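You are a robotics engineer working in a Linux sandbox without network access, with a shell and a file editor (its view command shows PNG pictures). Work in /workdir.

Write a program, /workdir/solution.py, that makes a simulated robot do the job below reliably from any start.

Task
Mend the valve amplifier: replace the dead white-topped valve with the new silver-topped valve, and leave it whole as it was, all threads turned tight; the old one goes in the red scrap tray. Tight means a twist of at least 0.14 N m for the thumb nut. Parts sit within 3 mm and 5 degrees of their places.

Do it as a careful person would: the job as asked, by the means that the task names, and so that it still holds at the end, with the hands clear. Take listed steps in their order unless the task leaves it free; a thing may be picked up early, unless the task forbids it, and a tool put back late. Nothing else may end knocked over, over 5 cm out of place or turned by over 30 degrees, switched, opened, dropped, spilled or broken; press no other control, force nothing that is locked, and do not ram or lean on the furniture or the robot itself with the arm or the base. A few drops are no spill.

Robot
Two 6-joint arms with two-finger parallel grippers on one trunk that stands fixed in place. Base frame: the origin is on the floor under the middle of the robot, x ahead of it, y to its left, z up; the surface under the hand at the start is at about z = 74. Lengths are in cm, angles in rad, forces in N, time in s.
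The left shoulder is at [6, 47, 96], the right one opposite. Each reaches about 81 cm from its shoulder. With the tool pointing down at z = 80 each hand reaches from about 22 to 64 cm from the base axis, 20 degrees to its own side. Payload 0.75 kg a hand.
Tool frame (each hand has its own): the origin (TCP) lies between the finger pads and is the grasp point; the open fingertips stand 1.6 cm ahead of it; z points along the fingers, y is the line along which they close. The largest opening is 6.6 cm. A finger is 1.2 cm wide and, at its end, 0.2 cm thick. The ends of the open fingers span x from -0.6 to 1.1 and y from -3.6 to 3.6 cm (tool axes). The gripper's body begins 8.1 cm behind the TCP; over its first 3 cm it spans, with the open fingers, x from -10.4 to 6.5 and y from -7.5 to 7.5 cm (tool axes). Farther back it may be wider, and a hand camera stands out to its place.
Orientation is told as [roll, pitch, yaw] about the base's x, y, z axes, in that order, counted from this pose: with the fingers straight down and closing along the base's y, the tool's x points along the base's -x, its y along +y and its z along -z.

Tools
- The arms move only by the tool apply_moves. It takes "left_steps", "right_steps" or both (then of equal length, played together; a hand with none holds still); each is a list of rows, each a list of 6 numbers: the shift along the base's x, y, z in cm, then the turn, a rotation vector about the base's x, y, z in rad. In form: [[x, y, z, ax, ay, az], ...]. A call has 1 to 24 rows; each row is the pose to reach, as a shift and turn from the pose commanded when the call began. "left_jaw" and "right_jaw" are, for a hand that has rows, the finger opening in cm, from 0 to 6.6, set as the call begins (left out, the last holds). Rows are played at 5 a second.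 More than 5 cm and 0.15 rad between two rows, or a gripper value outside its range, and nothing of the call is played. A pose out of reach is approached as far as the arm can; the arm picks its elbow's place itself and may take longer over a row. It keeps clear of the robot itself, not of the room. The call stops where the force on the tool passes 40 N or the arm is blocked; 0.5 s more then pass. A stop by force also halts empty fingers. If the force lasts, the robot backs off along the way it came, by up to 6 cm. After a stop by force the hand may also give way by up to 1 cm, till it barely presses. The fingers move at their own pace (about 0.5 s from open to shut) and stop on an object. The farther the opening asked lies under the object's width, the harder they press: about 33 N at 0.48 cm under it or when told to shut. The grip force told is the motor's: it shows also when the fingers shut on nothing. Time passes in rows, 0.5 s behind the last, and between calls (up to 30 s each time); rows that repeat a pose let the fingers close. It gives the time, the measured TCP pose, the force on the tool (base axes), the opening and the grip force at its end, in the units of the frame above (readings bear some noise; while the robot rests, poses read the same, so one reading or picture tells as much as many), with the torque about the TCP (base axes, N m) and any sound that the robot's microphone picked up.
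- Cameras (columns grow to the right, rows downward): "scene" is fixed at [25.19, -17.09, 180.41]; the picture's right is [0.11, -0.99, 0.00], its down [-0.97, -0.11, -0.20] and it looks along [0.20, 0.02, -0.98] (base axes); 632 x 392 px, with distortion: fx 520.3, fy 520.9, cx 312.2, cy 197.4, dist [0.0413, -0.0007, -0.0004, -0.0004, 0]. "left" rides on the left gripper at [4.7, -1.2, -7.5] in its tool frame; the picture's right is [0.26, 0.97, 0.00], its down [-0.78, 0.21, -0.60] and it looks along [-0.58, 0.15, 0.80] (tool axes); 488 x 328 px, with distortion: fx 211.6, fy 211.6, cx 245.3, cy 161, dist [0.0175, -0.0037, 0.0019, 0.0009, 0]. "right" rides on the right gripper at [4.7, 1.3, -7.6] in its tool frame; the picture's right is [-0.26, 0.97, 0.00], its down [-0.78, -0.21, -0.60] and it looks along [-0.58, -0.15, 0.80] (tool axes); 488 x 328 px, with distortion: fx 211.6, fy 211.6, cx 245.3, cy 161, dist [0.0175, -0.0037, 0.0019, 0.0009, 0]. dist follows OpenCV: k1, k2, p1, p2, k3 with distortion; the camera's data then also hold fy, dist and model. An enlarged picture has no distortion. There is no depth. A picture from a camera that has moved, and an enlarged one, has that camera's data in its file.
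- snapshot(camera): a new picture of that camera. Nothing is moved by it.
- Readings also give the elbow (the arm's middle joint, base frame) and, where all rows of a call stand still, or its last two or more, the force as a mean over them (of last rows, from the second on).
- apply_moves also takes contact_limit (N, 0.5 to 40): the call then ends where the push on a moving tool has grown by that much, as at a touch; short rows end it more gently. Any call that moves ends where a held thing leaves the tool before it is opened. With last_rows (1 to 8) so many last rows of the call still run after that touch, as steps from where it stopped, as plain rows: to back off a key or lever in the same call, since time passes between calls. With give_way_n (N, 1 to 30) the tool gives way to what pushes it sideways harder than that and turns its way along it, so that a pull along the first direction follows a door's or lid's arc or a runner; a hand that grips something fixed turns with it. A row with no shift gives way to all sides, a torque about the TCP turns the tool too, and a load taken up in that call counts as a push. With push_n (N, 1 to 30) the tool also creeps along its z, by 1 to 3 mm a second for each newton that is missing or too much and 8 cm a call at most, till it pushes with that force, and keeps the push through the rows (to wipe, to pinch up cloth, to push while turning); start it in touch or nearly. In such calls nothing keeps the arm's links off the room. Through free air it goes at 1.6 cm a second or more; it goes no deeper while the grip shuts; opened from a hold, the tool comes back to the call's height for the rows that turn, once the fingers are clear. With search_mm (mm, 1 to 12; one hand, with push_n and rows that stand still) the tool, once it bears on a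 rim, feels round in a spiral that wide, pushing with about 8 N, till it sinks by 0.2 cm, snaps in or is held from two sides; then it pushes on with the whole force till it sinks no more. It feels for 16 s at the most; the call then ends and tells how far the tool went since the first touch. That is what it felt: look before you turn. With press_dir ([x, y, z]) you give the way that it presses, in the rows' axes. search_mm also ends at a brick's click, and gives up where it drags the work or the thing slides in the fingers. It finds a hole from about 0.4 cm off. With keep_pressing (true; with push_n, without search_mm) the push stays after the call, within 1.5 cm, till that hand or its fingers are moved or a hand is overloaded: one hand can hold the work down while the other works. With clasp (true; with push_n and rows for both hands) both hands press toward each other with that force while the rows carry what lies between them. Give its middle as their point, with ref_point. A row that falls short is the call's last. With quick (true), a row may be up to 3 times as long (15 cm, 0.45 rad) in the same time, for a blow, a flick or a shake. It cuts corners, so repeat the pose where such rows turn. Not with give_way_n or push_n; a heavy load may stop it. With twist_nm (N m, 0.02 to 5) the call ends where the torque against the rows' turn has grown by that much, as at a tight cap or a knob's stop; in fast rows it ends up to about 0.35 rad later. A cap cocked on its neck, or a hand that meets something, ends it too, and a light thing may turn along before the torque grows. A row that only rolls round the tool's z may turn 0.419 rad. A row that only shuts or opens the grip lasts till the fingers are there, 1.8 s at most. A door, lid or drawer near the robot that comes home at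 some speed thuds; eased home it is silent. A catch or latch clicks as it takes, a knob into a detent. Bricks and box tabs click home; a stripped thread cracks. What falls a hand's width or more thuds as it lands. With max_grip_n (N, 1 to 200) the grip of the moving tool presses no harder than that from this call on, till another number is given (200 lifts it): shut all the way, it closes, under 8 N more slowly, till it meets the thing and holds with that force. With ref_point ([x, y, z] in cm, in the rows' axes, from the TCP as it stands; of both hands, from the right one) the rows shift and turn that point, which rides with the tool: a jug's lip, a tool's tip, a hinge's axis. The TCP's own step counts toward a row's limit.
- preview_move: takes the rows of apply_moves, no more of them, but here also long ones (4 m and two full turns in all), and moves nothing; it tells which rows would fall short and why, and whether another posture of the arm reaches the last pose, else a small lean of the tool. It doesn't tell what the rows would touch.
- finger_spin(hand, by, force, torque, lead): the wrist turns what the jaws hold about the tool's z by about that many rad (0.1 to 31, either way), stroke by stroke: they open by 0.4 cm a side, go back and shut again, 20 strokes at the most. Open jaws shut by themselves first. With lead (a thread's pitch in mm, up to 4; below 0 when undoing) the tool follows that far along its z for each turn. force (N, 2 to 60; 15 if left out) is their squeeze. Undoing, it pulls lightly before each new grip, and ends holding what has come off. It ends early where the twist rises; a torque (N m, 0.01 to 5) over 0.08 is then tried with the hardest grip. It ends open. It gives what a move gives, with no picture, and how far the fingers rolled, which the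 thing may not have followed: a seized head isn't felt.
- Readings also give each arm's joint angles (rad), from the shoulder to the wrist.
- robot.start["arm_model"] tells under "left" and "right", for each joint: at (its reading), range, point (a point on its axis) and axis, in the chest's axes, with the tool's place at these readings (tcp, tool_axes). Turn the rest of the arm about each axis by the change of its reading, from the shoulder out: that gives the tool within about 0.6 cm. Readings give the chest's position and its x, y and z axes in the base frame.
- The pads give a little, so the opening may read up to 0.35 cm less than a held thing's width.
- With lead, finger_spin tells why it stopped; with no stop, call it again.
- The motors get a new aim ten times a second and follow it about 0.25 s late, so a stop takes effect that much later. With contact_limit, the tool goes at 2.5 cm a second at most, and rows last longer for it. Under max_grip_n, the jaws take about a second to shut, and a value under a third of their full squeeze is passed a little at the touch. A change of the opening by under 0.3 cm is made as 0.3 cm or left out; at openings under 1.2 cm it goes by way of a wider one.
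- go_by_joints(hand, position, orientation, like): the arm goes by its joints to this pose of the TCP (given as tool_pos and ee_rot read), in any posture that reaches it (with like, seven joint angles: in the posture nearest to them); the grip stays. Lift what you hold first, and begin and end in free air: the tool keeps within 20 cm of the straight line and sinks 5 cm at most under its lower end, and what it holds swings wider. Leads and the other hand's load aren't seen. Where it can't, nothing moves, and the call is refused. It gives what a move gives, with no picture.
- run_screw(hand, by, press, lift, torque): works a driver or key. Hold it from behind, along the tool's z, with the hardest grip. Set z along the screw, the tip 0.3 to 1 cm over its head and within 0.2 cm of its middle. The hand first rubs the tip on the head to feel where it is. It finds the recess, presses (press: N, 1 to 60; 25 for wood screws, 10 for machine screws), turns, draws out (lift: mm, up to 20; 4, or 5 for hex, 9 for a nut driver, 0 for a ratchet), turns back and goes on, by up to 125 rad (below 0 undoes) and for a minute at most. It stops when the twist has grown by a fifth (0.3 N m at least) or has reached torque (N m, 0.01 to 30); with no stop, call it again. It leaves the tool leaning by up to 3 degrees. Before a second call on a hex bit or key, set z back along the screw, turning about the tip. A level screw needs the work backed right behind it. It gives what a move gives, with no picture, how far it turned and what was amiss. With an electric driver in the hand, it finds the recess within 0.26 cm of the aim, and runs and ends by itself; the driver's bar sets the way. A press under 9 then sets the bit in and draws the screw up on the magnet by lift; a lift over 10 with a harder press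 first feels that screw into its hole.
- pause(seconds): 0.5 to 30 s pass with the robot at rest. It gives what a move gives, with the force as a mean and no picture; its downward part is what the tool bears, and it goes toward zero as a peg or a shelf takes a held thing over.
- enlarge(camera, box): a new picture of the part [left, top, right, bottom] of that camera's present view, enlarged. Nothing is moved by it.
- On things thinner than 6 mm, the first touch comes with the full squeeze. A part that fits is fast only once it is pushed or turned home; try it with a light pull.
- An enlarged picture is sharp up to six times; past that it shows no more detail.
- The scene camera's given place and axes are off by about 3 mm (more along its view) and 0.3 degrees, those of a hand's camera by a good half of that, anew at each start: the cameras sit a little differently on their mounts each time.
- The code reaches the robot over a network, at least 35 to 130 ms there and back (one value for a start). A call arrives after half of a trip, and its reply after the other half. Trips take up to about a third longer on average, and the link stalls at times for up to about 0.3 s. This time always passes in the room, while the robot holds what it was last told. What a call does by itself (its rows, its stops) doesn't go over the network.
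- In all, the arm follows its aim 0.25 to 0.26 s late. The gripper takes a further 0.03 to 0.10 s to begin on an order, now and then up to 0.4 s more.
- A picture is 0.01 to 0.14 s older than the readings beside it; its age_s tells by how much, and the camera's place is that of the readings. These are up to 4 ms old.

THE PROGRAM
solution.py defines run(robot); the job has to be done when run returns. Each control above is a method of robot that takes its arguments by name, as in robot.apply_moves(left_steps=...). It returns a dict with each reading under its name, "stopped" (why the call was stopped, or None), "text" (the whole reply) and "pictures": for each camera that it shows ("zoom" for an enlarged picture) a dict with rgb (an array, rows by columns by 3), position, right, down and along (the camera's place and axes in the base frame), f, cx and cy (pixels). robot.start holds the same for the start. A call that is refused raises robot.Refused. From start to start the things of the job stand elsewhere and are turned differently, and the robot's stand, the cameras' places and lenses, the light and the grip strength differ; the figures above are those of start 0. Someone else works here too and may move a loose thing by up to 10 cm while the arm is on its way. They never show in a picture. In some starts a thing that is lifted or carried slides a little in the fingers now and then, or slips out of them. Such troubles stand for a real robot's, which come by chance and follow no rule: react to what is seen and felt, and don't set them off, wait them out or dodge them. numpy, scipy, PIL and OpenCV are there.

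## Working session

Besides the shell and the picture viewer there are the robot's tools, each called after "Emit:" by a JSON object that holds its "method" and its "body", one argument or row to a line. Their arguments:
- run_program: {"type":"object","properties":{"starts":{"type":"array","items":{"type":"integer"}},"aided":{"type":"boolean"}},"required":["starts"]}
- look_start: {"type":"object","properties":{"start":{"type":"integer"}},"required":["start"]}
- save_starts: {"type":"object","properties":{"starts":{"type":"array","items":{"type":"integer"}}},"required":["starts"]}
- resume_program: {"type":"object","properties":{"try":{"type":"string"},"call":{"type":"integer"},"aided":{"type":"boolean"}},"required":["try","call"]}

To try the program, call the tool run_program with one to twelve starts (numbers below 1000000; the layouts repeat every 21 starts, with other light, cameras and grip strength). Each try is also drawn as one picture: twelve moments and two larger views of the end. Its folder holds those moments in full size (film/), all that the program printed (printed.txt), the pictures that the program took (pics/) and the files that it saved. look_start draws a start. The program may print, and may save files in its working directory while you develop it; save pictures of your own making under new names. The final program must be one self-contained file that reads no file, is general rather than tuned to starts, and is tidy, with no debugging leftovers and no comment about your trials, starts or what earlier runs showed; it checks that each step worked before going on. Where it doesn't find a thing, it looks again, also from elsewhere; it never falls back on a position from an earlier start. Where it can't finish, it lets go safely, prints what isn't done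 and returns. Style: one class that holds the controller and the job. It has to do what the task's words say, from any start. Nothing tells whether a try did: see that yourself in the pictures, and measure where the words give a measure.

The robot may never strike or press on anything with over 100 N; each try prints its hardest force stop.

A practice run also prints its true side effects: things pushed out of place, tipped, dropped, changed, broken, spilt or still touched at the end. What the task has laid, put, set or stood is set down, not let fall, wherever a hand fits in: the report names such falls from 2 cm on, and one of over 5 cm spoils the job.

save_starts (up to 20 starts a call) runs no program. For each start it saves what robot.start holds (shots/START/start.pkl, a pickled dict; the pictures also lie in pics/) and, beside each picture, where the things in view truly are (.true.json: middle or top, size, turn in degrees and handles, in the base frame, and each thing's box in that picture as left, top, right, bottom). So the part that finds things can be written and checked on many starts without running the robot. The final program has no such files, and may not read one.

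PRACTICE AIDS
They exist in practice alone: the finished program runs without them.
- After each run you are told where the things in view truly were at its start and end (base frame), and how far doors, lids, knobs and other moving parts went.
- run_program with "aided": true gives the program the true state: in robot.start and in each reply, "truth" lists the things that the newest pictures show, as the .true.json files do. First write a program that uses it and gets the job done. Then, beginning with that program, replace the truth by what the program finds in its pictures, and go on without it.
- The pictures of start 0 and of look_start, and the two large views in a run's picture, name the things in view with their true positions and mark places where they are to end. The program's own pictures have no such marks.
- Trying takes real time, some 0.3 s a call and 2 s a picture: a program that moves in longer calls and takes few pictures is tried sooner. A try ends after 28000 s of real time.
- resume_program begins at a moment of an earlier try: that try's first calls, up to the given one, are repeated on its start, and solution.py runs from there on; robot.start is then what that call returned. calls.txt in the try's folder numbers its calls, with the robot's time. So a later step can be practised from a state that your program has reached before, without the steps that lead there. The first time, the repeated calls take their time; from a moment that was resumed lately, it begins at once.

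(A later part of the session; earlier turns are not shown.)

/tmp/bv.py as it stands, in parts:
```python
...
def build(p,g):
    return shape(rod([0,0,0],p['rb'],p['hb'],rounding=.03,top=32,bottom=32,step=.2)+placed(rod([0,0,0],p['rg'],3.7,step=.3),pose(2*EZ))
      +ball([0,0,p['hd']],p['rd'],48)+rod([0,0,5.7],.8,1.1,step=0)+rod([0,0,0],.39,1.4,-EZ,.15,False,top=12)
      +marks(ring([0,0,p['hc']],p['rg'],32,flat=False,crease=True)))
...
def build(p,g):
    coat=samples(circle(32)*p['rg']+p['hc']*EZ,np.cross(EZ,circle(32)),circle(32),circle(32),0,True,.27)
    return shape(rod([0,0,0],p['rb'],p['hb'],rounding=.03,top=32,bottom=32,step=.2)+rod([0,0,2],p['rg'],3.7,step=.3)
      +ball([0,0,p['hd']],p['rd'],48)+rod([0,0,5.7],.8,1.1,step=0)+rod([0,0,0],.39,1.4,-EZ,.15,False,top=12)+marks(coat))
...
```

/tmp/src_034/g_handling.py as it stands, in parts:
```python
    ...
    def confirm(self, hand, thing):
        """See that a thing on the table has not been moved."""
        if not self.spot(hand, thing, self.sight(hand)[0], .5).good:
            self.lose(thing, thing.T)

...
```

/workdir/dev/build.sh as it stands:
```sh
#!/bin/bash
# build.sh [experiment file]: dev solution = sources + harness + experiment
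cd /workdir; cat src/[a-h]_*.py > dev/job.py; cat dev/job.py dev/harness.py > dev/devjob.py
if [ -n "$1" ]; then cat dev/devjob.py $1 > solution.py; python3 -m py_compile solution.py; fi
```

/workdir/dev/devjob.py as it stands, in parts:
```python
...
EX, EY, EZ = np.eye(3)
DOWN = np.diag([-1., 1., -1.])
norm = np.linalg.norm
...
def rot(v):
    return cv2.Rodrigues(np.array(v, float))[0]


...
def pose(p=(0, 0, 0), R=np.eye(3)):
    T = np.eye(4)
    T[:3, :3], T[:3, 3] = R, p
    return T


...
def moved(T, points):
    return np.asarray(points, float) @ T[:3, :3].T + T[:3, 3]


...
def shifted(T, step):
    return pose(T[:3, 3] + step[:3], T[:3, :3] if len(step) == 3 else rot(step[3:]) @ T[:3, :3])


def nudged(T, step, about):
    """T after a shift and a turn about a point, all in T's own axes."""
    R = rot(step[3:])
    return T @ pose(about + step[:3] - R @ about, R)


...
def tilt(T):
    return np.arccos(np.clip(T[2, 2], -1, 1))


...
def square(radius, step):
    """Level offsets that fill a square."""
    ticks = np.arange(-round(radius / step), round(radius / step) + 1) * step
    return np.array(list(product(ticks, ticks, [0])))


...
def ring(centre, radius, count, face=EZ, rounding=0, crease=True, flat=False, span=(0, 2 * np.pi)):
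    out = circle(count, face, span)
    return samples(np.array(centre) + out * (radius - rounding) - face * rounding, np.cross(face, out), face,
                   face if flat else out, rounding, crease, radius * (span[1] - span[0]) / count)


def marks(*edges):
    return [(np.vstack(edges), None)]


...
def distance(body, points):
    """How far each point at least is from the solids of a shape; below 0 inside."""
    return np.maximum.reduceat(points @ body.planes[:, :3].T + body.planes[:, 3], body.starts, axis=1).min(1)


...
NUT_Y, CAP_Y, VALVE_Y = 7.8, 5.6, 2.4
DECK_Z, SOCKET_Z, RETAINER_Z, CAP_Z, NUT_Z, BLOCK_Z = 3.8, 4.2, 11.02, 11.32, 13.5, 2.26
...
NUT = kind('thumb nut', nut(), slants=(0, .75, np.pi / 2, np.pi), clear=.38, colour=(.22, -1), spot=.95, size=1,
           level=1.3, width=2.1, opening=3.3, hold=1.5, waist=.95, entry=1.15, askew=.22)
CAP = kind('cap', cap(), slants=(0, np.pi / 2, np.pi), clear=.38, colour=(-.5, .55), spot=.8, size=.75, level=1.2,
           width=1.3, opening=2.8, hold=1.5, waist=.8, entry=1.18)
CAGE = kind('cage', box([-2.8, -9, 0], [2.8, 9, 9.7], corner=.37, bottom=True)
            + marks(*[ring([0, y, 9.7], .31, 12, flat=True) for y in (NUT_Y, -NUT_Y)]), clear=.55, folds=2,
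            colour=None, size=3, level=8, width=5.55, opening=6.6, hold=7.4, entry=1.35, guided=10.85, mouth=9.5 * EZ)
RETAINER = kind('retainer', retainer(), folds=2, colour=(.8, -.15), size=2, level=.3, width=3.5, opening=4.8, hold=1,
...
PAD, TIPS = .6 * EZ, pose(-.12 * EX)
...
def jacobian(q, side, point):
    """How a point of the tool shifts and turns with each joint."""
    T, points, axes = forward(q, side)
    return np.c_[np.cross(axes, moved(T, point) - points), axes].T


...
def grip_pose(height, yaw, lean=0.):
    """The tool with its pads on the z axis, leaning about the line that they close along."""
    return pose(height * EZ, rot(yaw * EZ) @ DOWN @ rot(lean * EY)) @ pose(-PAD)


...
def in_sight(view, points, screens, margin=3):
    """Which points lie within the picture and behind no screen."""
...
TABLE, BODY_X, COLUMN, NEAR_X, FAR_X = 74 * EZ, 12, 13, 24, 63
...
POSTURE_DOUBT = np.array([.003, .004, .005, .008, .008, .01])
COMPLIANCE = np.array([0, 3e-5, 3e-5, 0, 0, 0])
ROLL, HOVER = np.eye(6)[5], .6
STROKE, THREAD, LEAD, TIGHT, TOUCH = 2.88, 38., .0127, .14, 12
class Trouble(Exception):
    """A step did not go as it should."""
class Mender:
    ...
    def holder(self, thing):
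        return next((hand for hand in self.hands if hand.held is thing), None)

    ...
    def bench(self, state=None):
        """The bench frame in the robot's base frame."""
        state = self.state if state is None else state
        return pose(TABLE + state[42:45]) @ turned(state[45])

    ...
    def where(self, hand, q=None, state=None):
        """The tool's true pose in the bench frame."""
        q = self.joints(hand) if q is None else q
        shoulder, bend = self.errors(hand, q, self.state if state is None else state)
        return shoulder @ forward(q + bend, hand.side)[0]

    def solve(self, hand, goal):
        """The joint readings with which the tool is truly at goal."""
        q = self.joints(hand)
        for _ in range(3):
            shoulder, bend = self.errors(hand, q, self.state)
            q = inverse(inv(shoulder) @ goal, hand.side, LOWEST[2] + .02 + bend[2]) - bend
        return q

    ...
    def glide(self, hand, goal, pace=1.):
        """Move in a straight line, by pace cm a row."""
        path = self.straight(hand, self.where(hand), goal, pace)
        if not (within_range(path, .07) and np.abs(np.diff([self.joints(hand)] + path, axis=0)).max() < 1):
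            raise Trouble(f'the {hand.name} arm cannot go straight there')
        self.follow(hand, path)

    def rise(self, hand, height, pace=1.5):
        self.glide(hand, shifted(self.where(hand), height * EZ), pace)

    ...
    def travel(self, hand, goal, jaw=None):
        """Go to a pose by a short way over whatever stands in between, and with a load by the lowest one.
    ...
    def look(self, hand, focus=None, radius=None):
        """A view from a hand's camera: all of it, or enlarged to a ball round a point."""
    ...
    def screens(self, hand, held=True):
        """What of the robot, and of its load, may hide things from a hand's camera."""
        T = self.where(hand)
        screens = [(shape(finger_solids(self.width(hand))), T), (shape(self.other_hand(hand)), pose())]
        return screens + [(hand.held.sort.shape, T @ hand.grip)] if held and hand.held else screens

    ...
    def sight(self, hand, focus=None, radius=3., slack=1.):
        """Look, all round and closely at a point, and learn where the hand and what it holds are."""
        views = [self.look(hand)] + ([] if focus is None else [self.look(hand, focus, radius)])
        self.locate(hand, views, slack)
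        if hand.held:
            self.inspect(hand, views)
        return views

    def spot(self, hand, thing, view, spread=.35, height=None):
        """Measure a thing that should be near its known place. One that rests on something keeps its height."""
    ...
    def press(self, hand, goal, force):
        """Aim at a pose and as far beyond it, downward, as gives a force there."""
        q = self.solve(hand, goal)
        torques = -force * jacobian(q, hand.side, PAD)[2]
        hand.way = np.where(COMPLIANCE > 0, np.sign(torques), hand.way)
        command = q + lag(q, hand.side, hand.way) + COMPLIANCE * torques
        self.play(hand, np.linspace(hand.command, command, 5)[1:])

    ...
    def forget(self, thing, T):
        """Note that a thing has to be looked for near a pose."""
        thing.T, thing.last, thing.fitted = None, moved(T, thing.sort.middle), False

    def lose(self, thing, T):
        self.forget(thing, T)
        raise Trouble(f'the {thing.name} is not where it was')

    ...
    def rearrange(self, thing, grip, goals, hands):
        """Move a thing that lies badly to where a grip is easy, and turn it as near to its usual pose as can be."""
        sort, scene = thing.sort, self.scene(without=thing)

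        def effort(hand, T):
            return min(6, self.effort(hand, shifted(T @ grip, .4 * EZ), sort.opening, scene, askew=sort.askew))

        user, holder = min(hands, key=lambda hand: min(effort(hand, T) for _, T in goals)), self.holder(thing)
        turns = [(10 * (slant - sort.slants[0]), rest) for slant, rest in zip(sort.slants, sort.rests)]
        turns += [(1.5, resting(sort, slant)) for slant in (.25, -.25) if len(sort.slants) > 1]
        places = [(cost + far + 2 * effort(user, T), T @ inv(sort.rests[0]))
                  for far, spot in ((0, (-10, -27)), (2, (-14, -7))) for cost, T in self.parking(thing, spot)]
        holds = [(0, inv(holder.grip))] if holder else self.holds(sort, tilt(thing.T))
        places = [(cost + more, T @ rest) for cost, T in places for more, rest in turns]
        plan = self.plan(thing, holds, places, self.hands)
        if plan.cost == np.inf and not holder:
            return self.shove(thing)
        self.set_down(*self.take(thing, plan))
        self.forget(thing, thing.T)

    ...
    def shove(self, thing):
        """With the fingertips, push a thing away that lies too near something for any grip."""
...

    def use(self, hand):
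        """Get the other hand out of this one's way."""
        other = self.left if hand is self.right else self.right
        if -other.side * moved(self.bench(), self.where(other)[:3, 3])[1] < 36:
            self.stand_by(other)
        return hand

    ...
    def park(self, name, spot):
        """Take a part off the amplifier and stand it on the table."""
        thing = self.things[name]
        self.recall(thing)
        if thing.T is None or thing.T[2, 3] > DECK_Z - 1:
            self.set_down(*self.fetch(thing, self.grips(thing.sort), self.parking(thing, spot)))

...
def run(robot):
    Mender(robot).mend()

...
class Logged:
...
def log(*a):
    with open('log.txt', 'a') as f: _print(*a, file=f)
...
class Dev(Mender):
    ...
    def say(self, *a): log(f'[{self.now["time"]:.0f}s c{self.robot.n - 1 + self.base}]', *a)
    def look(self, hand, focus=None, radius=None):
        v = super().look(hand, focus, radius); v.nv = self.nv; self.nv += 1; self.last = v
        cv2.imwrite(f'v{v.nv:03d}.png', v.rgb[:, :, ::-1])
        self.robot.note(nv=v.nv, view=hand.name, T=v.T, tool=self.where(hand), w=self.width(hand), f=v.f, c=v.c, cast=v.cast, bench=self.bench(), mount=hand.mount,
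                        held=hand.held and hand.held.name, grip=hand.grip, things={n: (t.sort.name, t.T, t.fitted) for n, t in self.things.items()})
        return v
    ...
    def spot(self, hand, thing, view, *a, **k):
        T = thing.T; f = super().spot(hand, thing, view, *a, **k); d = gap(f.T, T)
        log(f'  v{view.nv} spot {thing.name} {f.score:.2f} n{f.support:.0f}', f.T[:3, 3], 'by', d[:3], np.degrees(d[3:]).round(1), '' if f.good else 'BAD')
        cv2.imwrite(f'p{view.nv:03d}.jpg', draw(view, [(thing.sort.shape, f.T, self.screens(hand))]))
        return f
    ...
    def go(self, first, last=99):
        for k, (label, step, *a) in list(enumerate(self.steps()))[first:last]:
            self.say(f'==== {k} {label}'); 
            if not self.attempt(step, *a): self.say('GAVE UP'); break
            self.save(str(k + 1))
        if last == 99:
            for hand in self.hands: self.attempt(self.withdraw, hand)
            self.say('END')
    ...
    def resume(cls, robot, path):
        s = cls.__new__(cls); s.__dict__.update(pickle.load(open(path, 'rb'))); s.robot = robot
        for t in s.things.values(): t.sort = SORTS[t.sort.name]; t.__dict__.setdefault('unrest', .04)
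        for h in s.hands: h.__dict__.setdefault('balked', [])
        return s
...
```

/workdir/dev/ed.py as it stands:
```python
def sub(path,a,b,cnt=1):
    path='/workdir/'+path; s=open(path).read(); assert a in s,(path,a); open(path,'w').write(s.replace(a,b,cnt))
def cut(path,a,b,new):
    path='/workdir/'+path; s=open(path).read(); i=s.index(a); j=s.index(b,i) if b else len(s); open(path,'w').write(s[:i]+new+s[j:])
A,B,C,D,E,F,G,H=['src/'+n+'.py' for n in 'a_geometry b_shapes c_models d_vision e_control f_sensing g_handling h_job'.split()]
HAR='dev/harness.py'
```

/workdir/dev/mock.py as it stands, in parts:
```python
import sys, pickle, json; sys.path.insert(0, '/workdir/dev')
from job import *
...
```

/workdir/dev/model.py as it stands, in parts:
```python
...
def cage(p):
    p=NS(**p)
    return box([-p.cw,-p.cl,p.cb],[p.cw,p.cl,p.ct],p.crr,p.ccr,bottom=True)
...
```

```bash
cd /workdir && rm -rf /tmp/src_072 && cp -r src /tmp/src_072 && grep -n "COMPLIANCE" src/*.py && python3 - <<'E'
import sys; sys.path.insert(0,'/workdir/dev')
from ed import *
sub(C,"""            + marks(*[ring([0, y, 9.7], .31, 12, flat=True) for y in (NUT_Y, -NUT_Y)]), clear=.55, folds=2,
            colour=None, size=3, level=8, width=5.55, opening=6.6, hold=7.4, entry=1.35, guided=10.85, mouth=9.5 * EZ)""",
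"""            + marks(*[ring([0, y, 9.7], .31, 12, flat=True) for y in (NUT_Y, -NUT_Y)]), slants=(0, np.pi / 2),
            clear=.55, folds=2, colour=None, spot=4.85, size=3, level=8, width=5.55, opening=6.6, hold=7.4, entry=1.35,
            guided=10.85, mouth=9.5 * EZ)""")
sub(E,"COMPLIANCE = np.array([0, 3e-5, 3e-5, 0, 0, 0])","COMPLIANCE = np.array([11, 3, 3, 13, 13, 0]) * 1e-5")
sub(G,'''        """Aim at a pose and as far beyond it, downward, as gives a force there."""
        q = self.solve(hand, goal)
        torques = -force * jacobian(q, hand.side, PAD)[2]
        hand.way = np.where(COMPLIANCE > 0, np.sign(torques), hand.way)
''','''        """Aim at a pose and, with the shoulder and the elbow, as far below it as gives a force there."""
        q, pressing = self.solve(hand, goal), np.array([0, 1, 1, 0, 0, 0])
        torques = -force * jacobian(q, hand.side, PAD)[2] * pressing
        hand.way = np.where(pressing, np.sign(torques), hand.way)
''')
sub(G,'''        sort, scene = thing.sort, self.scene(without=thing)

        def effort(hand, T):
            return min(6,''','''        sort, scene = thing.sort, self.scene(without=thing)
        if sort is CAGE and not self.holder(thing) and tilt(thing.T) > .5:
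            return self.set_upright(thing)

        def effort(hand, T):
            return min(6,''')
sub(G,"for slant in (.25, -.25) if len(sort.slants) > 1]","for slant in (.25, -.25) if sort in (NUT, CAP)]")
sub(G,'''    def use(self, hand):''','''    def confirm(self, hand, thing, spread):
        """Look at a thing again before touching it, and give the close view."""
        view = self.sight(hand, moved(thing.T, thing.sort.middle), thing.sort.span + 1.5)[1]
        if not self.spot(hand, thing, view, spread).good:
            self.lose(thing, thing.T)
        return view

    def find_top(self, cage):
        """Tell which side of a lying cage is its top: that is plain, while its bars show through the open bottom."""
        scene, looks = self.scene(), []
        for flip, hand, yaw in product((pose(), OVER), self.hands, (0, .7, -.7, 1.4, -1.4)):
            face, out = moved(cage.T @ flip, 9.7 * EZ), (cage.T @ flip)[:3, 2]
            T = pose(face + 13 * out + 26 * EZ) @ grip_pose(0, np.arctan2(-out[1], -out[0]) + yaw)
            T = T @ pose(-hand.mount[:3, 3])
            looks.append((self.effort(hand, T, 6.6, scene) + abs(yaw) + 2 * (hand is self.left), hand, flip, T))
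        for _, hand, flip, T in sorted(looks, key=lambda look: look[0])[:4]:
            self.travel(self.use(hand), T, jaw=6.6)
            view = self.confirm(hand, cage, 1)
            face = moved(cage.T @ flip, np.linspace([0, -7, 9.7], [0, 7, 9.7], 71))
            seen = in_sight(view, face, self.screens(hand) + [(self.scene(without=cage), pose())])
            if seen.mean() > .5:
                light = colours(view, face[seen]).sum(1)
                barred = np.median(np.abs(light[2:] - light[:-2])) > .08 * light.mean()
                cage.T = cage.T @ flip @ OVER if barred else cage.T @ flip
                return
        raise Trouble('the top of the cage cannot be seen')

    def set_upright(self, cage):
        """Clasp a lying cage by its ends, near its top, and lift: it swings upright between two of the pads.

        Each hand leans outward, so that one finger bears on the cage and the other passes over it.
        """
        self.find_top(cage)
        scene, fall = self.scene(without=cage), np.arctan2(-cage.T[2, 0], cage.T[2, 2])
        way, shares = np.sign(fall), np.linspace(0, 1, 13)

        def rolled(share, shift):
            T, end = (nudged(cage.T, -part * fall * np.eye(6)[4], 2.8 * way * EX) for part in (share, 1))
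            return shifted(T, min(1, 2 * share) * shift - share * end[2, 3] * EZ)

        def touching(hand, R, T, apart=0):
            tip = np.array([.35, -3.3 * np.sign(R[2, 1]), 1.68])
            return pose(moved(T, [.6 * way, -hand.side * (9 + apart), 8]), R) @ pose(-tip)

        def effort(hand, R, shift):
            return sum(self.effort(hand, touching(hand, R, rolled(share, shift), 1.5), 6.6, scene) for share in (0, 1))

        def room(shift):
            points = [moved(rolled(share, shift), CAGE.points[:, :3]) for share in shares]
            rooms = [distance(scene, spots).min() for spots in points]
            free = min(rooms) > min(0, rooms[0]) - .3 and moved(self.bench(), points[-1])[:, 0].min() > NEAR_X
            return min(rooms[-1], 4) if free else -np.inf

        heading = np.arctan2(-cage.T[0, 1], cage.T[1, 1])
        stances = [[rot((heading + yaw) * EZ) @ rot(hand.side * lean * EX) @ rot(turn * EZ) @ DOWN
                    for lean, turn, yaw in product((.75, .6, .9), (0, np.pi), (0, .4, -.4))] for hand in self.hands]
        best = Record(cost=np.inf)
        for cost, shift in sorted(((.15 * norm(shift) - room(shift), shift) for shift in square(12, 3)),
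                                  key=lambda item: item[0]):
            if cost < best.cost - 1:
                options = [min(((effort(hand, R, shift) + .05 * k, R) for k, R in enumerate(some)),
                               key=lambda option: option[0]) for hand, some in zip(self.hands, stances)]
                cost += options[0][0] + options[1][0]
                if cost < best.cost:
                    best = Record(cost=cost, shift=shift, clasp=[(hand, R) for hand, (_, R) in zip(self.hands, options)])
        if best.cost == np.inf:
            return self.shove(cage)
        for hand, R in best.clasp:
            self.travel(hand, shifted(touching(hand, R, cage.T, 1.5), 7 * EZ), jaw=6.6)
            self.confirm(hand, cage, .4)
        path = [rolled(share, best.shift) for share in shares]
        self.forget(cage, path[-1])
        for hand, R in best.clasp:
            self.glide(hand, touching(hand, R, path[0], 1.5))
        for T, force in zip(path[:1] * 3 + path + path[-1:] * 2, [0, 4, 8] + [12] * len(path) + [6, 0]):
            for hand, R in best.clasp:
                q, inward = self.solve(hand, touching(hand, R, T)), hand.side * (self.bench() @ T)[:3, 1]
                self.follow(hand, [q + COMPLIANCE * (force * inward @ jacobian(q, hand.side, PAD)[:3])])
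        for hand, R in best.clasp:
            self.glide(hand, touching(hand, R, path[-1], 1.5), .4)
            self.rise(hand, 5)

    def use(self, hand):''')
sub(E,"ROLL, HOVER = np.eye(6)[5], .6","ROLL, HOVER, OVER = np.eye(6)[5], .6, pose(9.7 * EZ, rot(np.pi * EY))")
sub(H,"thing.T[2, 3] > DECK_Z - 1:","thing.T[2, 3] > 2.4:")
E
cat > /tmp/drop.py <<'E'

class Dropper(Dev):
    drop = None
    def follow(self, hand, path, jaw=None):
        if self.drop is not None and hand.held and hand.held.name == 'cage' and sys._getframe(1).f_code.co_name == 'travel':
            xs = np.array([(self.where(hand, q) @ hand.grip)[0, 3] for q in path])
            k = int(np.argmax((xs - self.drop) * (xs[-1] - xs[0]) > 0))
            f = (self.drop - xs[k - 1]) / (xs[k] - xs[k - 1]); q = path[k - 1] + f * (path[k] - path[k - 1])
            Dev.follow(self, hand, list(path[:k]) + [q])
            self.say('DROP at', (self.where(hand) @ hand.grip)[:3, 3]); self.drop = None
            Dev.follow(self, hand, [q + .3 * (path[k] - path[k - 1])] * 3, jaw=6.6)
            self.look(hand); self.tell()
            raise Trouble('dropped')
        Dev.follow(self, hand, path, jaw)
    def tell(self):
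        self.say('TRUE', [(np.array(t['centre']) - self.bench()[:3, 3], t['yaw'], t.get('tilt'), t.get('foot_top_z')) for t in self.robot.truth or [] if 'cage' in t['name']])
    def set_upright(self, cage):
        self.say('set upright', moved(cage.T, CAGE.middle), cage.T[:3, 2]); self.tell(); t = time.process_time()
        super().set_upright(cage); self.look(self.right); self.tell(); self.say(f'cpu {time.process_time() - t:.0f}')
    def find_top(self, cage):
        super().find_top(cage); self.say('top toward', cage.T[:3, 2]); self.tell()
_colours = colours
def colours(view, points):
    c = _colours(view, points)
    if sys._getframe(1).f_code.co_name == 'find_top':
        l = c.sum(1); log(f'  v{view.nv} face n{len(l)} mean {l.mean():.0f} mod {np.median(np.abs(l[2:] - l[:-2])) / l.mean():.3f}')
    return c
def trial(robot, state, first, drop):
    m = Dropper.resume(Logged(robot), state); m.drop = drop; m.nv = 500
    m.go(first, first + 1)
    m.look(m.right); m.tell()
E
cat > /tmp/d.sh <<'E'
#!/bin/bash
# d.sh run step drop
cp /tmp/drop.py /tmp/drop_run.py
echo "def run(robot): trial(robot, '/workdir/runs/$1/state_$2.pkl', $2, $3)" >> /tmp/drop_run.py
bash /workdir/dev/build.sh /tmp/drop_run.py
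E
cat > /tmp/l.sh <<'E'
#!/bin/bash
grep -vE "locate|trim|settled|tint|inspect" ${1:-$(ls -d /workdir/runs/* | tail -1)}/log.txt | cut -c1-170
E
bash /tmp/d.sh 057_start164 14 -6
```

```text
src/e_control.py:8:COMPLIANCE = np.array([0, 3e-5, 3e-5, 0, 0, 0])
src/g_handling.py:47:        hand.way = np.where(COMPLIANCE > 0, np.sign(torques), hand.way)
src/g_handling.py:48:        command = q + lag(q, hand.side, hand.way) + COMPLIANCE * torques
```

Emit:
{"method": "resume_program", "body": {
  "try": "057_start164",
  "call": 484,
  "aided": true
}}

```text
start 164: the program ran to its end; ended at 766 s after 120 calls; force stops 0; side effects: none; picture: runs/082_start164/film.png
truly, at the start (base frame, cm): valve cage middle [45.7, -15.0, 82.6], turned -90.0 degrees; silver-topped valve middle [45.7, -12.6, 81.1], turned -90.0 degrees; silver-topped valve middle [54.9, -38.3, 75.5], turned 155.0 degrees; thumb nut middle [45.7, -7.2, 88.2], turned -90.0 degrees; thumb nut middle [45.7, -22.8, 88.2], turned -90.0 degrees; dead white-topped valve middle [45.7, -17.4, 81.1], turned -90.0 degrees; amp scrap top [46.0, 8.2, 74.4], turned -90.0 degrees; red scrap tray middle [46.0, 8.2, 75.4], turned -90.0 degrees; amplifier chassis middle [47.9, -15.0, 81.3], turned -90.0 degrees
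truly, at the end (base frame, cm): valve cage middle [45.7, -15.0, 82.6], turned -90.0 degrees; silver-topped valve middle [45.7, -12.6, 81.1], turned -90.0 degrees; thumb nut middle [34.3, -30.6, 74.7], turned 173.0 degrees; thumb nut middle [34.2, -36.0, 74.7], turned -171.0 degrees; dead white-topped valve middle [45.5, 8.0, 75.9], turned 179.0 degrees; amp scrap top [46.0, 8.2, 74.4], turned -90.0 degrees; amplifier chassis middle [47.9, -15.0, 81.3], turned -90.0 degrees; red scrap tray middle [46.0, 8.2, 75.4], turned -90.0 degrees; amplifier leaflet middle [71.8, -2.6, 87.3], turned -75.0 degrees; pickup cover middle [51.5, 41.5, 74.9], turned -90.0 degrees; cream coil middle [47.5, 54.0, 74.6], turned -86.0 degrees; black coil middle [54.0, 54.0, 74.6], turned -93.0 degrees
Trouble: dropped.
```

```bash
bash /tmp/l.sh
```

```text
[632s c484] ==== 14 put the cage back
[632s c484] plan cage 0.15 0.1s right [ 0.95  0.44  1.82  0.06  0.93 -0.61] -> [0.  0.  3.8] [ 0.65  0.68  1.24  0.06  1.27 -0.9 ]
  v501 spot cage 0.76 n122 [-17.1    1.77   0.03] by [-0.    0.01  0.03] [-0.  0. -0.] 
[643s c494] grasp cage 5.56 [-0.9 -0.5 -0.7]
[648s c497] DROP at [-6.17  0.29 14.43]
     heard: thud call 14
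[649s c499] TRUE [(array([-16.29,   2.68,   2.92]), -110.0, 90, [74.0, 79.6])]
[649s c499] RECOVER <run_path>.Trouble: dropped
  v504 recognise cage 0.78 [-20.44   3.91   2.93] [ 0.94 -0.34  0.  ] n64 1.2s
[649s c501] plan cage inf 0.0s
[649s c501] set upright [-15.88   2.26   2.8 ] [ 0.94 -0.34  0.  ]
[649s c501] TRUE [(array([-16.43,   2.84,   2.92]), -110.0, 90, [74.0, 79.6])]
  v506 spot cage 0.79 n176 [-20.4    3.96   2.87] by [0.04 0.06 0.07] [0.  0.  0.1] 
  v506 face n66 mean 110 mod 0.287
[654s c504] top toward [-0.94  0.34 -0.  ]
[654s c504] TRUE [(array([-16.4 ,   2.79,   2.92]), -110.0, 90, [74.0, 79.6])]
  v508 spot cage 0.65 n162 [-11.22   0.67   2.88] by [ 0.06 -0.01  0.08] [0.1 0.1 0.3] 
  v510 spot cage 0.72 n197 [-11.24   0.7    2.81] by [-0.02  0.03  0.01] [ 0.1 -0.1 -0.3] 
[710s c554] TRUE [(array([-14.75,   3.1 ,   5.11]), -109.0, 0, [74.0, 83.8])]
[710s c554] cpu 7
  v513 recognise cage 0.61 [-13.93   2.71  -0.24] [-0.02  0.    1.  ] n96 1.2s
  v514 recognise cage 0.64 [ 2.02 -1.83  0.13] [0. 0. 1.] n31 1.4s
[714s c558] plan cage 0.12 0.0s right [ 0.9   0.5   1.7   0.06  0.99 -0.33] -> [0.  0.  3.8] [ 0.65  0.68  1.23  0.06  1.28 -0.9 ]
  v516 spot cage 0.74 n124 [-14.3    2.73   0.04] by [-0.26 -0.    0.04] [ 0.  -0.  -0.3] 
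[731s c569] grasp cage 5.56 [ 2.5  2.7 -0.1]
[755s c594] height cage seen 0.45 joints [-0.12 -0.    0.46] force [-2.8 -2.3  1.6]
[760s c598] height cage seen -0.11 joints [-0.02  0.1   0.02] force [-2.9 -1.2  9.5]
[762s c599] release cage off [0.   0.08 0.03] force [4.6 4.3 2.1]
  v524 spot cage 0.77 n119 [-0.02  0.01  3.78] by [-0.02  0.01 -0.02] [0. 0. 0.] 
[765s c603] CHECKPOINT 15
[765s c604] TRUE [(array([-0.35,  0.33,  8.8 ]), -90.0, 0, [77.7, 87.5])]
```

```bash
cd /workdir && ls src && wc -l src/*.py && cat /tmp/d.sh && cat /tmp/l.sh && cat src/g_handling.py
```

```text
a_geometry.py
b_shapes.py
c_models.py
d_vision.py
e_control.py
f_sensing.py
g_handling.py
h_job.py
   95 src/a_geometry.py
  134 src/b_shapes.py
  204 src/c_models.py
  231 src/d_vision.py
  315 src/e_control.py
  188 src/f_sensing.py
  365 src/g_handling.py
  284 src/h_job.py
 1816 total
#!/bin/bash
# d.sh run step drop
cp /tmp/drop.py /tmp/drop_run.py
echo "def run(robot): trial(robot, '/workdir/runs/$1/state_$2.pkl', $2, $3)" >> /tmp/drop_run.py
bash /workdir/dev/build.sh /tmp/drop_run.py
#!/bin/bash
grep -vE "locate|trim|settled|tint|inspect" ${1:-$(ls -d /workdir/runs/* | tail -1)}/log.txt | cut -c1-170
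    # ------------------------------------------------------------------------------------------ handling

    def trim(self, hand, goal, point=PAD, turning=False, above=0., within=.003):
        """Bring a point of the tool to its place at goal, or to where the shoulder alone will lower it there.

        The wrist makes small corrections; for a large one, or one in height, the arm comes down anew.
        """
        weights, bias, free = np.diag([1, 1, 1, 0, 0, 20 * turning]), 0, [1, 3, 4, 5]
        for tries_left in range(6, -1, -1):
            T, change = self.where(hand), np.zeros(6)
            J = np.kron(np.eye(2), self.bench()[:3, :3].T) @ jacobian(self.joints(hand), hand.side, point)
            miss = np.r_[moved(goal, point) - moved(T, point), gap(goal, T)[3:]]
            change[free] = np.linalg.lstsq(weights @ J[:, free], weights @ miss, rcond=.002)[0]
            leaning = norm(gap(self.where(hand, self.solve(hand, goal)), shifted(T, J @ change))[3:5])
            change[1], low = 0, miss[2] + above
            coarse = abs(low) > .3 or np.abs(change[3:5]).max() > .03 or leaning > .04
            if not tries_left or not coarse and np.abs(change).max() < within:
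                break
            if coarse and tries_left > 2:
                bias = np.clip(bias + .6 * low, -.6, .6)
                aim = shifted(goal, (above + bias) * EZ)
                aim = shifted(aim, (moved(goal, point) - moved(self.where(hand, self.solve(hand, goal)), point)))
                self.glide(hand, shifted(aim, 1.2 * EZ))
                self.glide(hand, aim, .5)
            else:
                self.inch(hand, np.clip(change, -.03, .03), rows=1)
        if norm(miss[:3] + above * EZ) > .7 + above / 2:
            raise Trouble(f'the {hand.name} hand does not get to its place')

    def lower(self, hand, depth, point):
        """Lower a point of the tool by the shoulder alone, by a depth or till the tool bears on something."""
        steps = int(abs(depth) / .3) + 1
        for _ in range(steps):
            self.inch(hand, np.eye(6)[1] * -depth / steps / jacobian(self.joints(hand), hand.side, point)[2, 1], rows=1)
            if self.now[hand.name + '_contact_force'][2] > TOUCH:
                break

    def settle(self, hand, goal, point, turning=False, beyond=0.):
        """From just above, bring a point of the tool down to its place at goal, or try to bring it beyond."""
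        self.trim(hand, goal, point, turning, HOVER)
        self.lower(hand, max(0, (moved(self.where(hand), point) - moved(goal, point))[2] + beyond), point)

    def press(self, hand, goal, force):
        """Aim at a pose and, with the shoulder and the elbow, as far below it as gives a force there."""
        q, pressing = self.solve(hand, goal), np.array([0, 1, 1, 0, 0, 0])
        torques = -force * jacobian(q, hand.side, PAD)[2] * pressing
        hand.way = np.where(pressing, np.sign(torques), hand.way)
        command = q + lag(q, hand.side, hand.way) + COMPLIANCE * torques
        self.play(hand, np.linspace(hand.command, command, 5)[1:])

    def headroom(self, thing, T):
        """How far above a grip the fingertips are well clear of the thing."""
        top = (moved(thing.T, thing.sort.points[:, :3])[:, 2] + thing.sort.points[:, 3]).max()
        return top - moved(T, 1.68 * EZ)[2] + 1.8

    def approach(self, hand, thing, grip, spread=.4):
        """Put the open fingers round a thing, after a look at it from just above."""
        sort, expected, room = thing.sort, thing.T, self.headroom(thing, thing.T @ grip)
        self.travel(hand, shifted(thing.T @ grip, room * EZ), jaw=sort.opening)
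        views = self.sight(hand, moved(thing.T, sort.middle), sort.span + 1.5)
        if not self.spot(hand, thing, views[1], .1 if thing.fitted else spread).good and not thing.fitted:
            self.lose(thing, thing.T)
        if norm(gap(thing.T @ grip, expected @ grip)[:3]) > 2.5:
            raise Trouble(f'the {thing.name} has been moved')
        self.glide(hand, shifted(thing.T @ grip, (room - 1) * EZ))
        self.glide(hand, shifted(thing.T @ grip, HOVER * EZ), .8)
        self.settle(hand, thing.T @ grip, moved(inv(grip), NUT.middle) if sort is NUT else PAD)

    def forget(self, thing, T):
        """Note that a thing has to be looked for near a pose."""
        thing.T, thing.last, thing.fitted = None, moved(T, thing.sort.middle), False

    def lose(self, thing, T):
        self.forget(thing, T)
        raise Trouble(f'the {thing.name} is not where it was')

    def pinch(self, hand, thing):
        self.set_jaw(hand, 0)
        if abs(self.width(hand) - thing.sort.width) > .4:
            self.lose(thing, thing.T)

    def grasp(self, hand, thing, grip):
        """Shut the fingers on a thing; they centre it and square it to their faces."""
        self.pinch(hand, thing)
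        astray = offset(inv(self.where(hand)) @ thing.T @ grip, pose(), PAD)
        hand.taken = hand.grip = nudged(pose(), astray * [1, 0, 1, 0, 1, 0], PAD) @ inv(grip)
        hand.held, thing.T, thing.unrest = thing, None, .04

    def grips(self, sort):
        """Ways to take an upright part from above, each with a cost; a long part anywhere along it."""
        leans = (0,) if sort is NUT else (0, .15, -.15, .3, -.3)
        if not sort.folds:
            return [(abs(lean), grip_pose(sort.hold, yaw, lean) @ TIPS) for lean in leans for yaw in headings(8)]
        return [(abs(lean) + .5 * abs(along) + 2 * higher,
                 pose(along * EY) @ grip_pose(sort.hold - .35 + higher, side * np.pi / 2, lean) @ TIPS)
                for along, lean, higher, side in product((0, 2.5, -2.5, 5, -5), leans, (0, .35), (1, -1))]

    def holds(self, sort, slant):
        """Ways to take a thing whose axis slants by some angle, each with a cost."""
        if sort.folds:
            return self.grips(sort)
        back = pose(-max(.3, 1.4 - sort.width / 2) * EZ)
        return [(abs(lean) + 3 * abs(roll * np.sin(slant)),
                 grip_pose(sort.waist, flip + roll, np.cos(flip) * (lean - slant)) @ back)
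                for lean, roll, flip in product((0, .25, -.25, .5, -.5, .7, -.7),
                                                (0, .25, -.25, .45, -.45, 1, -1, 1.57), (0, np.pi))]

    def take(self, thing, plan):
        """Have a thing in a hand as planned, lifted clear."""
        if plan.cost == np.inf:
            raise Trouble(f'there is no good grip for the {thing.name}')
        hand = self.use(plan.hand)
        if not hand.held:
            self.approach(hand, thing, plan.grip)
            self.grasp(hand, thing, plan.grip)
            self.rise(hand, thing.sort.entry + .5, .4)
            self.rise(hand, (thing.sort.guided - thing.sort.entry) * thing.fitted + 1.5)
            thing.fitted = False
        return hand, plan.goal

    def fetch(self, thing, grips, goals, hands=None, easy=np.inf):
        """Take a thing in one of some grips that suits one of some goals; if that is not easy, move it first."""
        hands = hands or self.hands
        for limit in easy, np.inf, np.inf, np.inf, None:
            self.recall(thing)
            plan = self.plan(thing, grips, goals, hands)
            if thing.fitted or limit is None or plan.cost < limit:
                return self.take(thing, plan)
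            self.rearrange(thing, grips[0][1], goals, hands)

    def rearrange(self, thing, grip, goals, hands):
        """Move a thing that lies badly to where a grip is easy, and turn it as near to its usual pose as can be."""
        sort, scene = thing.sort, self.scene(without=thing)
        if sort is CAGE and not self.holder(thing) and tilt(thing.T) > .5:
            return self.set_upright(thing)

        def effort(hand, T):
            return min(6, self.effort(hand, shifted(T @ grip, .4 * EZ), sort.opening, scene, askew=sort.askew))

        user, holder = min(hands, key=lambda hand: min(effort(hand, T) for _, T in goals)), self.holder(thing)
        turns = [(10 * (slant - sort.slants[0]), rest) for slant, rest in zip(sort.slants, sort.rests)]
        turns += [(1.5, resting(sort, slant)) for slant in (.25, -.25) if sort in (NUT, CAP)]
        places = [(cost + far + 2 * effort(user, T), T @ inv(sort.rests[0]))
                  for far, spot in ((0, (-10, -27)), (2, (-14, -7))) for cost, T in self.parking(thing, spot)]
        holds = [(0, inv(holder.grip))] if holder else self.holds(sort, tilt(thing.T))
        places = [(cost + more, T @ rest) for cost, T in places for more, rest in turns]
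        plan = self.plan(thing, holds, places, self.hands)
        if plan.cost == np.inf and not holder:
            return self.shove(thing)
        self.set_down(*self.take(thing, plan))
        self.forget(thing, thing.T)

    def pushes(self, thing, scene):
        """The free ways along which a thing can be pushed, each with a cost: best to more room, along its length."""
        points, own = moved(thing.T, thing.sort.points[:, :3]), np.arctan2(thing.T[1, 1], thing.T[0, 1])
        for yaw, far in product(np.r_[headings(8), headings(4) + own], (4, 9, 15)):
            way = rot(yaw * EZ) @ EX
            rooms = [distance(scene, points + way * part).min() for part in np.linspace(0, far, far)]
            now, then = (moved(self.bench(), points + way * part)[:, 0] for part in (0, far))
            if min(rooms) > min(0, rooms[0]) - .1 and min(NEAR_X, now.min() - .5) < then.min() and then.max() < FAR_X:
                yield .2 * (far + then.mean()) - 3 * min(rooms[-1], 4) - np.ptp(points @ way), yaw, far

    def shove(self, thing):
        """With the fingertips, push a thing away that lies too near something for any grip."""
        sort, scene, best = thing.sort, self.scene(without=thing), Record(cost=np.inf)
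        points, middle = moved(thing.T, sort.points[:, :3]), moved(thing.T, sort.middle)
        middle[2] = min(middle[2], points[:, 2].min() + .6)
        stances = [(2 * norm([roll, pitch]) + 5 * abs(aside) + abs(np.sin(turn)),
                    pose(aside * EY, rot([roll, pitch, 0])) @ grip_pose(1.08, turn) @ pose(-.35 * EX))
                   for roll, pitch, turn, aside in product(np.linspace(-.5, .5, 9), np.linspace(-.5, .5, 5),
                                                           headings(4), (0, .4, -.4))]
        stances = [(cost, shifted(T, lacking(T, 1.2) * EZ)) for cost, T in stances]
        for (cost, yaw, far), (more, stance), hand in product(sorted(self.pushes(thing, scene)), stances, self.hands):
            cost += more + 3 * (hand is self.left)
            if cost < best.cost - .1:
                T, way = pose(middle) @ turned(yaw) @ stance, rot(yaw * EZ) @ EX
                fingers = moved(T, hand_points(1.2)[:, :3])
                touch = (points @ way).min() - (fingers[fingers[:, 2] < points[:, 2].max() + .5] @ way).max()
                path = [shifted(T, way * (touch + part)) for part in np.linspace(-.8, far, 2 + far // 3)]
                for T in path:
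                    cost += self.effort(hand, T, 1.2, scene) / len(path) if cost < best.cost else 0
                if cost < best.cost:
                    best = Record(cost=cost, hand=hand, start=path[0], end=path[-1], place=shifted(thing.T, far * way))
        if best.cost == np.inf:
            raise Trouble(f'the {thing.name} cannot be reached')
        hand = self.use(best.hand)
        self.travel(hand, shifted(best.start, 5 * EZ), jaw=1.2)
        self.sight(hand)
        self.forget(thing, best.place)
        self.glide(hand, shifted(best.start, 1.5 * EZ))
        self.glide(hand, shifted(best.start, HOVER * EZ), .4)
        self.settle(hand, best.start, PAD)
        self.glide(hand, best.end, .6)
        self.rise(hand, 5)

    def confirm(self, hand, thing, spread):
        """Look at a thing again before touching it, and give the close view."""
        view = self.sight(hand, moved(thing.T, thing.sort.middle), thing.sort.span + 1.5)[1]
        if not self.spot(hand, thing, view, spread).good:
            self.lose(thing, thing.T)
        return view

    def find_top(self, cage):
        """Tell which side of a lying cage is its top: that is plain, while its bars show through the open bottom."""
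        scene, looks = self.scene(), []
        for flip, hand, yaw in product((pose(), OVER), self.hands, (0, .7, -.7, 1.4, -1.4)):
            face, out = moved(cage.T @ flip, 9.7 * EZ), (cage.T @ flip)[:3, 2]
            T = pose(face + 13 * out + 26 * EZ) @ grip_pose(0, np.arctan2(-out[1], -out[0]) + yaw)
            T = T @ pose(-hand.mount[:3, 3])
            looks.append((self.effort(hand, T, 6.6, scene) + abs(yaw) + 2 * (hand is self.left), hand, flip, T))
        for _, hand, flip, T in sorted(looks, key=lambda look: look[0])[:4]:
            self.travel(self.use(hand), T, jaw=6.6)
            view = self.confirm(hand, cage, 1)
            face = moved(cage.T @ flip, np.linspace([0, -7, 9.7], [0, 7, 9.7], 71))
            seen = in_sight(view, face, self.screens(hand) + [(self.scene(without=cage), pose())])
            if seen.mean() > .5:
                light = colours(view, face[seen]).sum(1)
                barred = np.median(np.abs(light[2:] - light[:-2])) > .08 * light.mean()
                cage.T = cage.T @ flip @ OVER if barred else cage.T @ flip
                return
        raise Trouble('the top of the cage cannot be seen')

    def set_upright(self, cage):
        """Clasp a lying cage by its ends, near its top, and lift: it swings upright between two of the pads.

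        Each hand leans outward, so that one finger bears on the cage and the other passes over it.
        """
        self.find_top(cage)
        scene, fall = self.scene(without=cage), np.arctan2(-cage.T[2, 0], cage.T[2, 2])
        way, shares = np.sign(fall), np.linspace(0, 1, 13)

        def rolled(share, shift):
            T, end = (nudged(cage.T, -part * fall * np.eye(6)[4], 2.8 * way * EX) for part in (share, 1))
            return shifted(T, min(1, 2 * share) * shift - share * end[2, 3] * EZ)

        def touching(hand, R, T, apart=0):
            tip = np.array([.35, -3.3 * np.sign(R[2, 1]), 1.68])
            return pose(moved(T, [.6 * way, -hand.side * (9 + apart), 8]), R) @ pose(-tip)

        def effort(hand, R, shift):
            return sum(self.effort(hand, touching(hand, R, rolled(share, shift), 1.5), 6.6, scene) for share in (0, 1))

        def room(shift):
            points = [moved(rolled(share, shift), CAGE.points[:, :3]) for share in shares]
            rooms = [distance(scene, spots).min() for spots in points]
            free = min(rooms) > min(0, rooms[0]) - .3 and moved(self.bench(), points[-1])[:, 0].min() > NEAR_X
            return min(rooms[-1], 4) if free else -np.inf

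        heading = np.arctan2(-cage.T[0, 1], cage.T[1, 1])
        stances = [[rot((heading + yaw) * EZ) @ rot(hand.side * lean * EX) @ rot(turn * EZ) @ DOWN
                    for lean, turn, yaw in product((.75, .6, .9), (0, np.pi), (0, .4, -.4))] for hand in self.hands]
        best = Record(cost=np.inf)
        for cost, shift in sorted(((.15 * norm(shift) - room(shift), shift) for shift in square(12, 3)),
                                  key=lambda item: item[0]):
            if cost < best.cost - 1:
                options = [min(((effort(hand, R, shift) + .05 * k, R) for k, R in enumerate(some)),
                               key=lambda option: option[0]) for hand, some in zip(self.hands, stances)]
                cost += options[0][0] + options[1][0]
                if cost < best.cost:
                    best = Record(cost=cost, shift=shift, clasp=[(hand, R) for hand, (_, R) in zip(self.hands, options)])
        if best.cost == np.inf:
            return self.shove(cage)
        for hand, R in best.clasp:
            self.travel(hand, shifted(touching(hand, R, cage.T, 1.5), 7 * EZ), jaw=6.6)
            self.confirm(hand, cage, .4)
        path = [rolled(share, best.shift) for share in shares]
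        self.forget(cage, path[-1])
        for hand, R in best.clasp:
            self.glide(hand, touching(hand, R, path[0], 1.5))
        for T, force in zip(path[:1] * 3 + path + path[-1:] * 2, [0, 4, 8] + [12] * len(path) + [6, 0]):
            for hand, R in best.clasp:
                q, inward = self.solve(hand, touching(hand, R, T)), hand.side * (self.bench() @ T)[:3, 1]
                self.follow(hand, [q + COMPLIANCE * (force * inward @ jacobian(q, hand.side, PAD)[:3])])
        for hand, R in best.clasp:
            self.glide(hand, touching(hand, R, path[-1], 1.5), .4)
            self.rise(hand, 5)

    def use(self, hand):
        """Get the other hand out of this one's way."""
        other = self.left if hand is self.right else self.right
        if -other.side * moved(self.bench(), self.where(other)[:3, 3])[1] < 36:
            self.stand_by(other)
        return hand

    def release(self, hand, T):
        """Let go of the held thing, which now stands at T, and draw back to where the camera sees it."""
        thing = hand.held
        self.set_jaw(hand, thing.sort.opening)
        hand.held, thing.T = None, T
        self.rise(hand, self.headroom(thing, self.where(hand)))
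        views = self.sight(hand, moved(T, thing.sort.middle), thing.sort.span + 1.5)
        if not self.spot(hand, thing, views[1], .1 if thing.fitted else .5).good:
            self.lose(thing, T)

    def set_down(self, hand, goal):
        """Lower the held thing onto what is under its goal, and let go."""
        sort = hand.held.sort
        self.travel(hand, shifted(goal @ inv(hand.grip), 2.5 * EZ))
        self.sight(hand)
        short = lacking(goal @ inv(hand.grip), sort.width)
        T = shifted(goal @ inv(hand.grip), short * EZ)
        self.glide(hand, shifted(T, 1.5 * EZ))
        self.glide(hand, shifted(T, HOVER * EZ), .4)
        self.lower(hand, max(0, gap(self.where(hand), T)[2] + .25), PAD)
        if lacking(shifted(T, -.1 * EZ), sort.width):
            self.lower(hand, -.25, PAD)
        astray = moved(self.where(hand) @ hand.grip, sort.middle) - moved(goal, sort.middle)
        if astray[2] > short + 1.5:
            raise Trouble(f'something is in the way of the {hand.held.name}')
        self.release(hand, shifted(goal, astray * [1, 1, 0]))

    def height_over(self, hand, seat):
        """How high the held part is over its seat. The arm bends when it presses, so this is not kept."""
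        kept, mouth = (self.state, self.cov.copy()), hand.held.sort.mouth
        self.sight(hand, slack=2.5)
        height = moved(self.where(hand) @ hand.grip, mouth)[2] - moved(seat, mouth)[2]
        self.state, self.cov = kept
        return height

    def engage(self, hand, seat, feel=False):
        """Start the held part onto the pins or into the hole of its seat, trying round about if it sticks.

        With feel it is twisted, each way in turn, till its pins drop in. Gives the seat, turned as the part then is.
        """
        sort = hand.held.sort
        focus, keyed = moved(seat, sort.mouth + sort.entry * EZ), sort.folds == 2

        def over(height):
            return shifted(seat, height * EZ) @ inv(hand.grip)

        self.travel(hand, over(sort.guided + 2.4))
        self.sight(hand, focus, sort.span + 2)
        self.glide(hand, over(sort.guided + 1.4))
        for k, aside in enumerate(np.vstack([np.zeros((3, 3)), .13 * circle(6)[[0, 3, 1, 4, 2, 5]], .25 * circle(6)])):
            self.glide(hand, over(sort.entry + 1.4))
            self.glide(hand, over(sort.entry + HOVER), .4)
            self.sight(hand, focus, sort.span + 2)
            point = moved(hand.grip, sort.mouth)
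            self.settle(hand, shifted(over(sort.entry), aside), point, keyed, beyond=1)
            if feel:
                self.twist_in(hand, point, np.sign(hand.command[5]) * (-1) ** (k + 1))
            if self.height_over(hand, seat) < sort.started:
                return seat @ turned(0 if keyed else gap(self.where(hand) @ hand.grip, seat)[5])
        raise Trouble(f'the {hand.held.name} does not go onto its seat')

    def twist(self, hand):
        """The torque that holds the tool back from turning about its z."""
        return -np.dot(self.now[hand.name + '_torque'], (self.bench() @ self.where(hand))[:3, 2])

    def twist_in(self, hand, point, way):
        """Turn a valve that bears on its pins till they catch in their holes."""
        for _ in range(16):
            self.roll(hand, .07 * way)
            if abs(self.twist(hand)) > .18:
                self.roll(hand, -.05 * way)
                return self.lower(hand, .4, point)

    def push_home(self, hand, seat, force):
        """Press the engaged part down onto its seat, and see that it is there."""
        for share in (.3, .7, 1):
            self.press(hand, seat @ inv(hand.grip), share * force)
        height = self.height_over(hand, seat)
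        self.press(hand, shifted(seat, height * EZ) @ inv(hand.grip), 0)
        if height > .45:
            raise Trouble(f'the {hand.held.name} does not go home')
```

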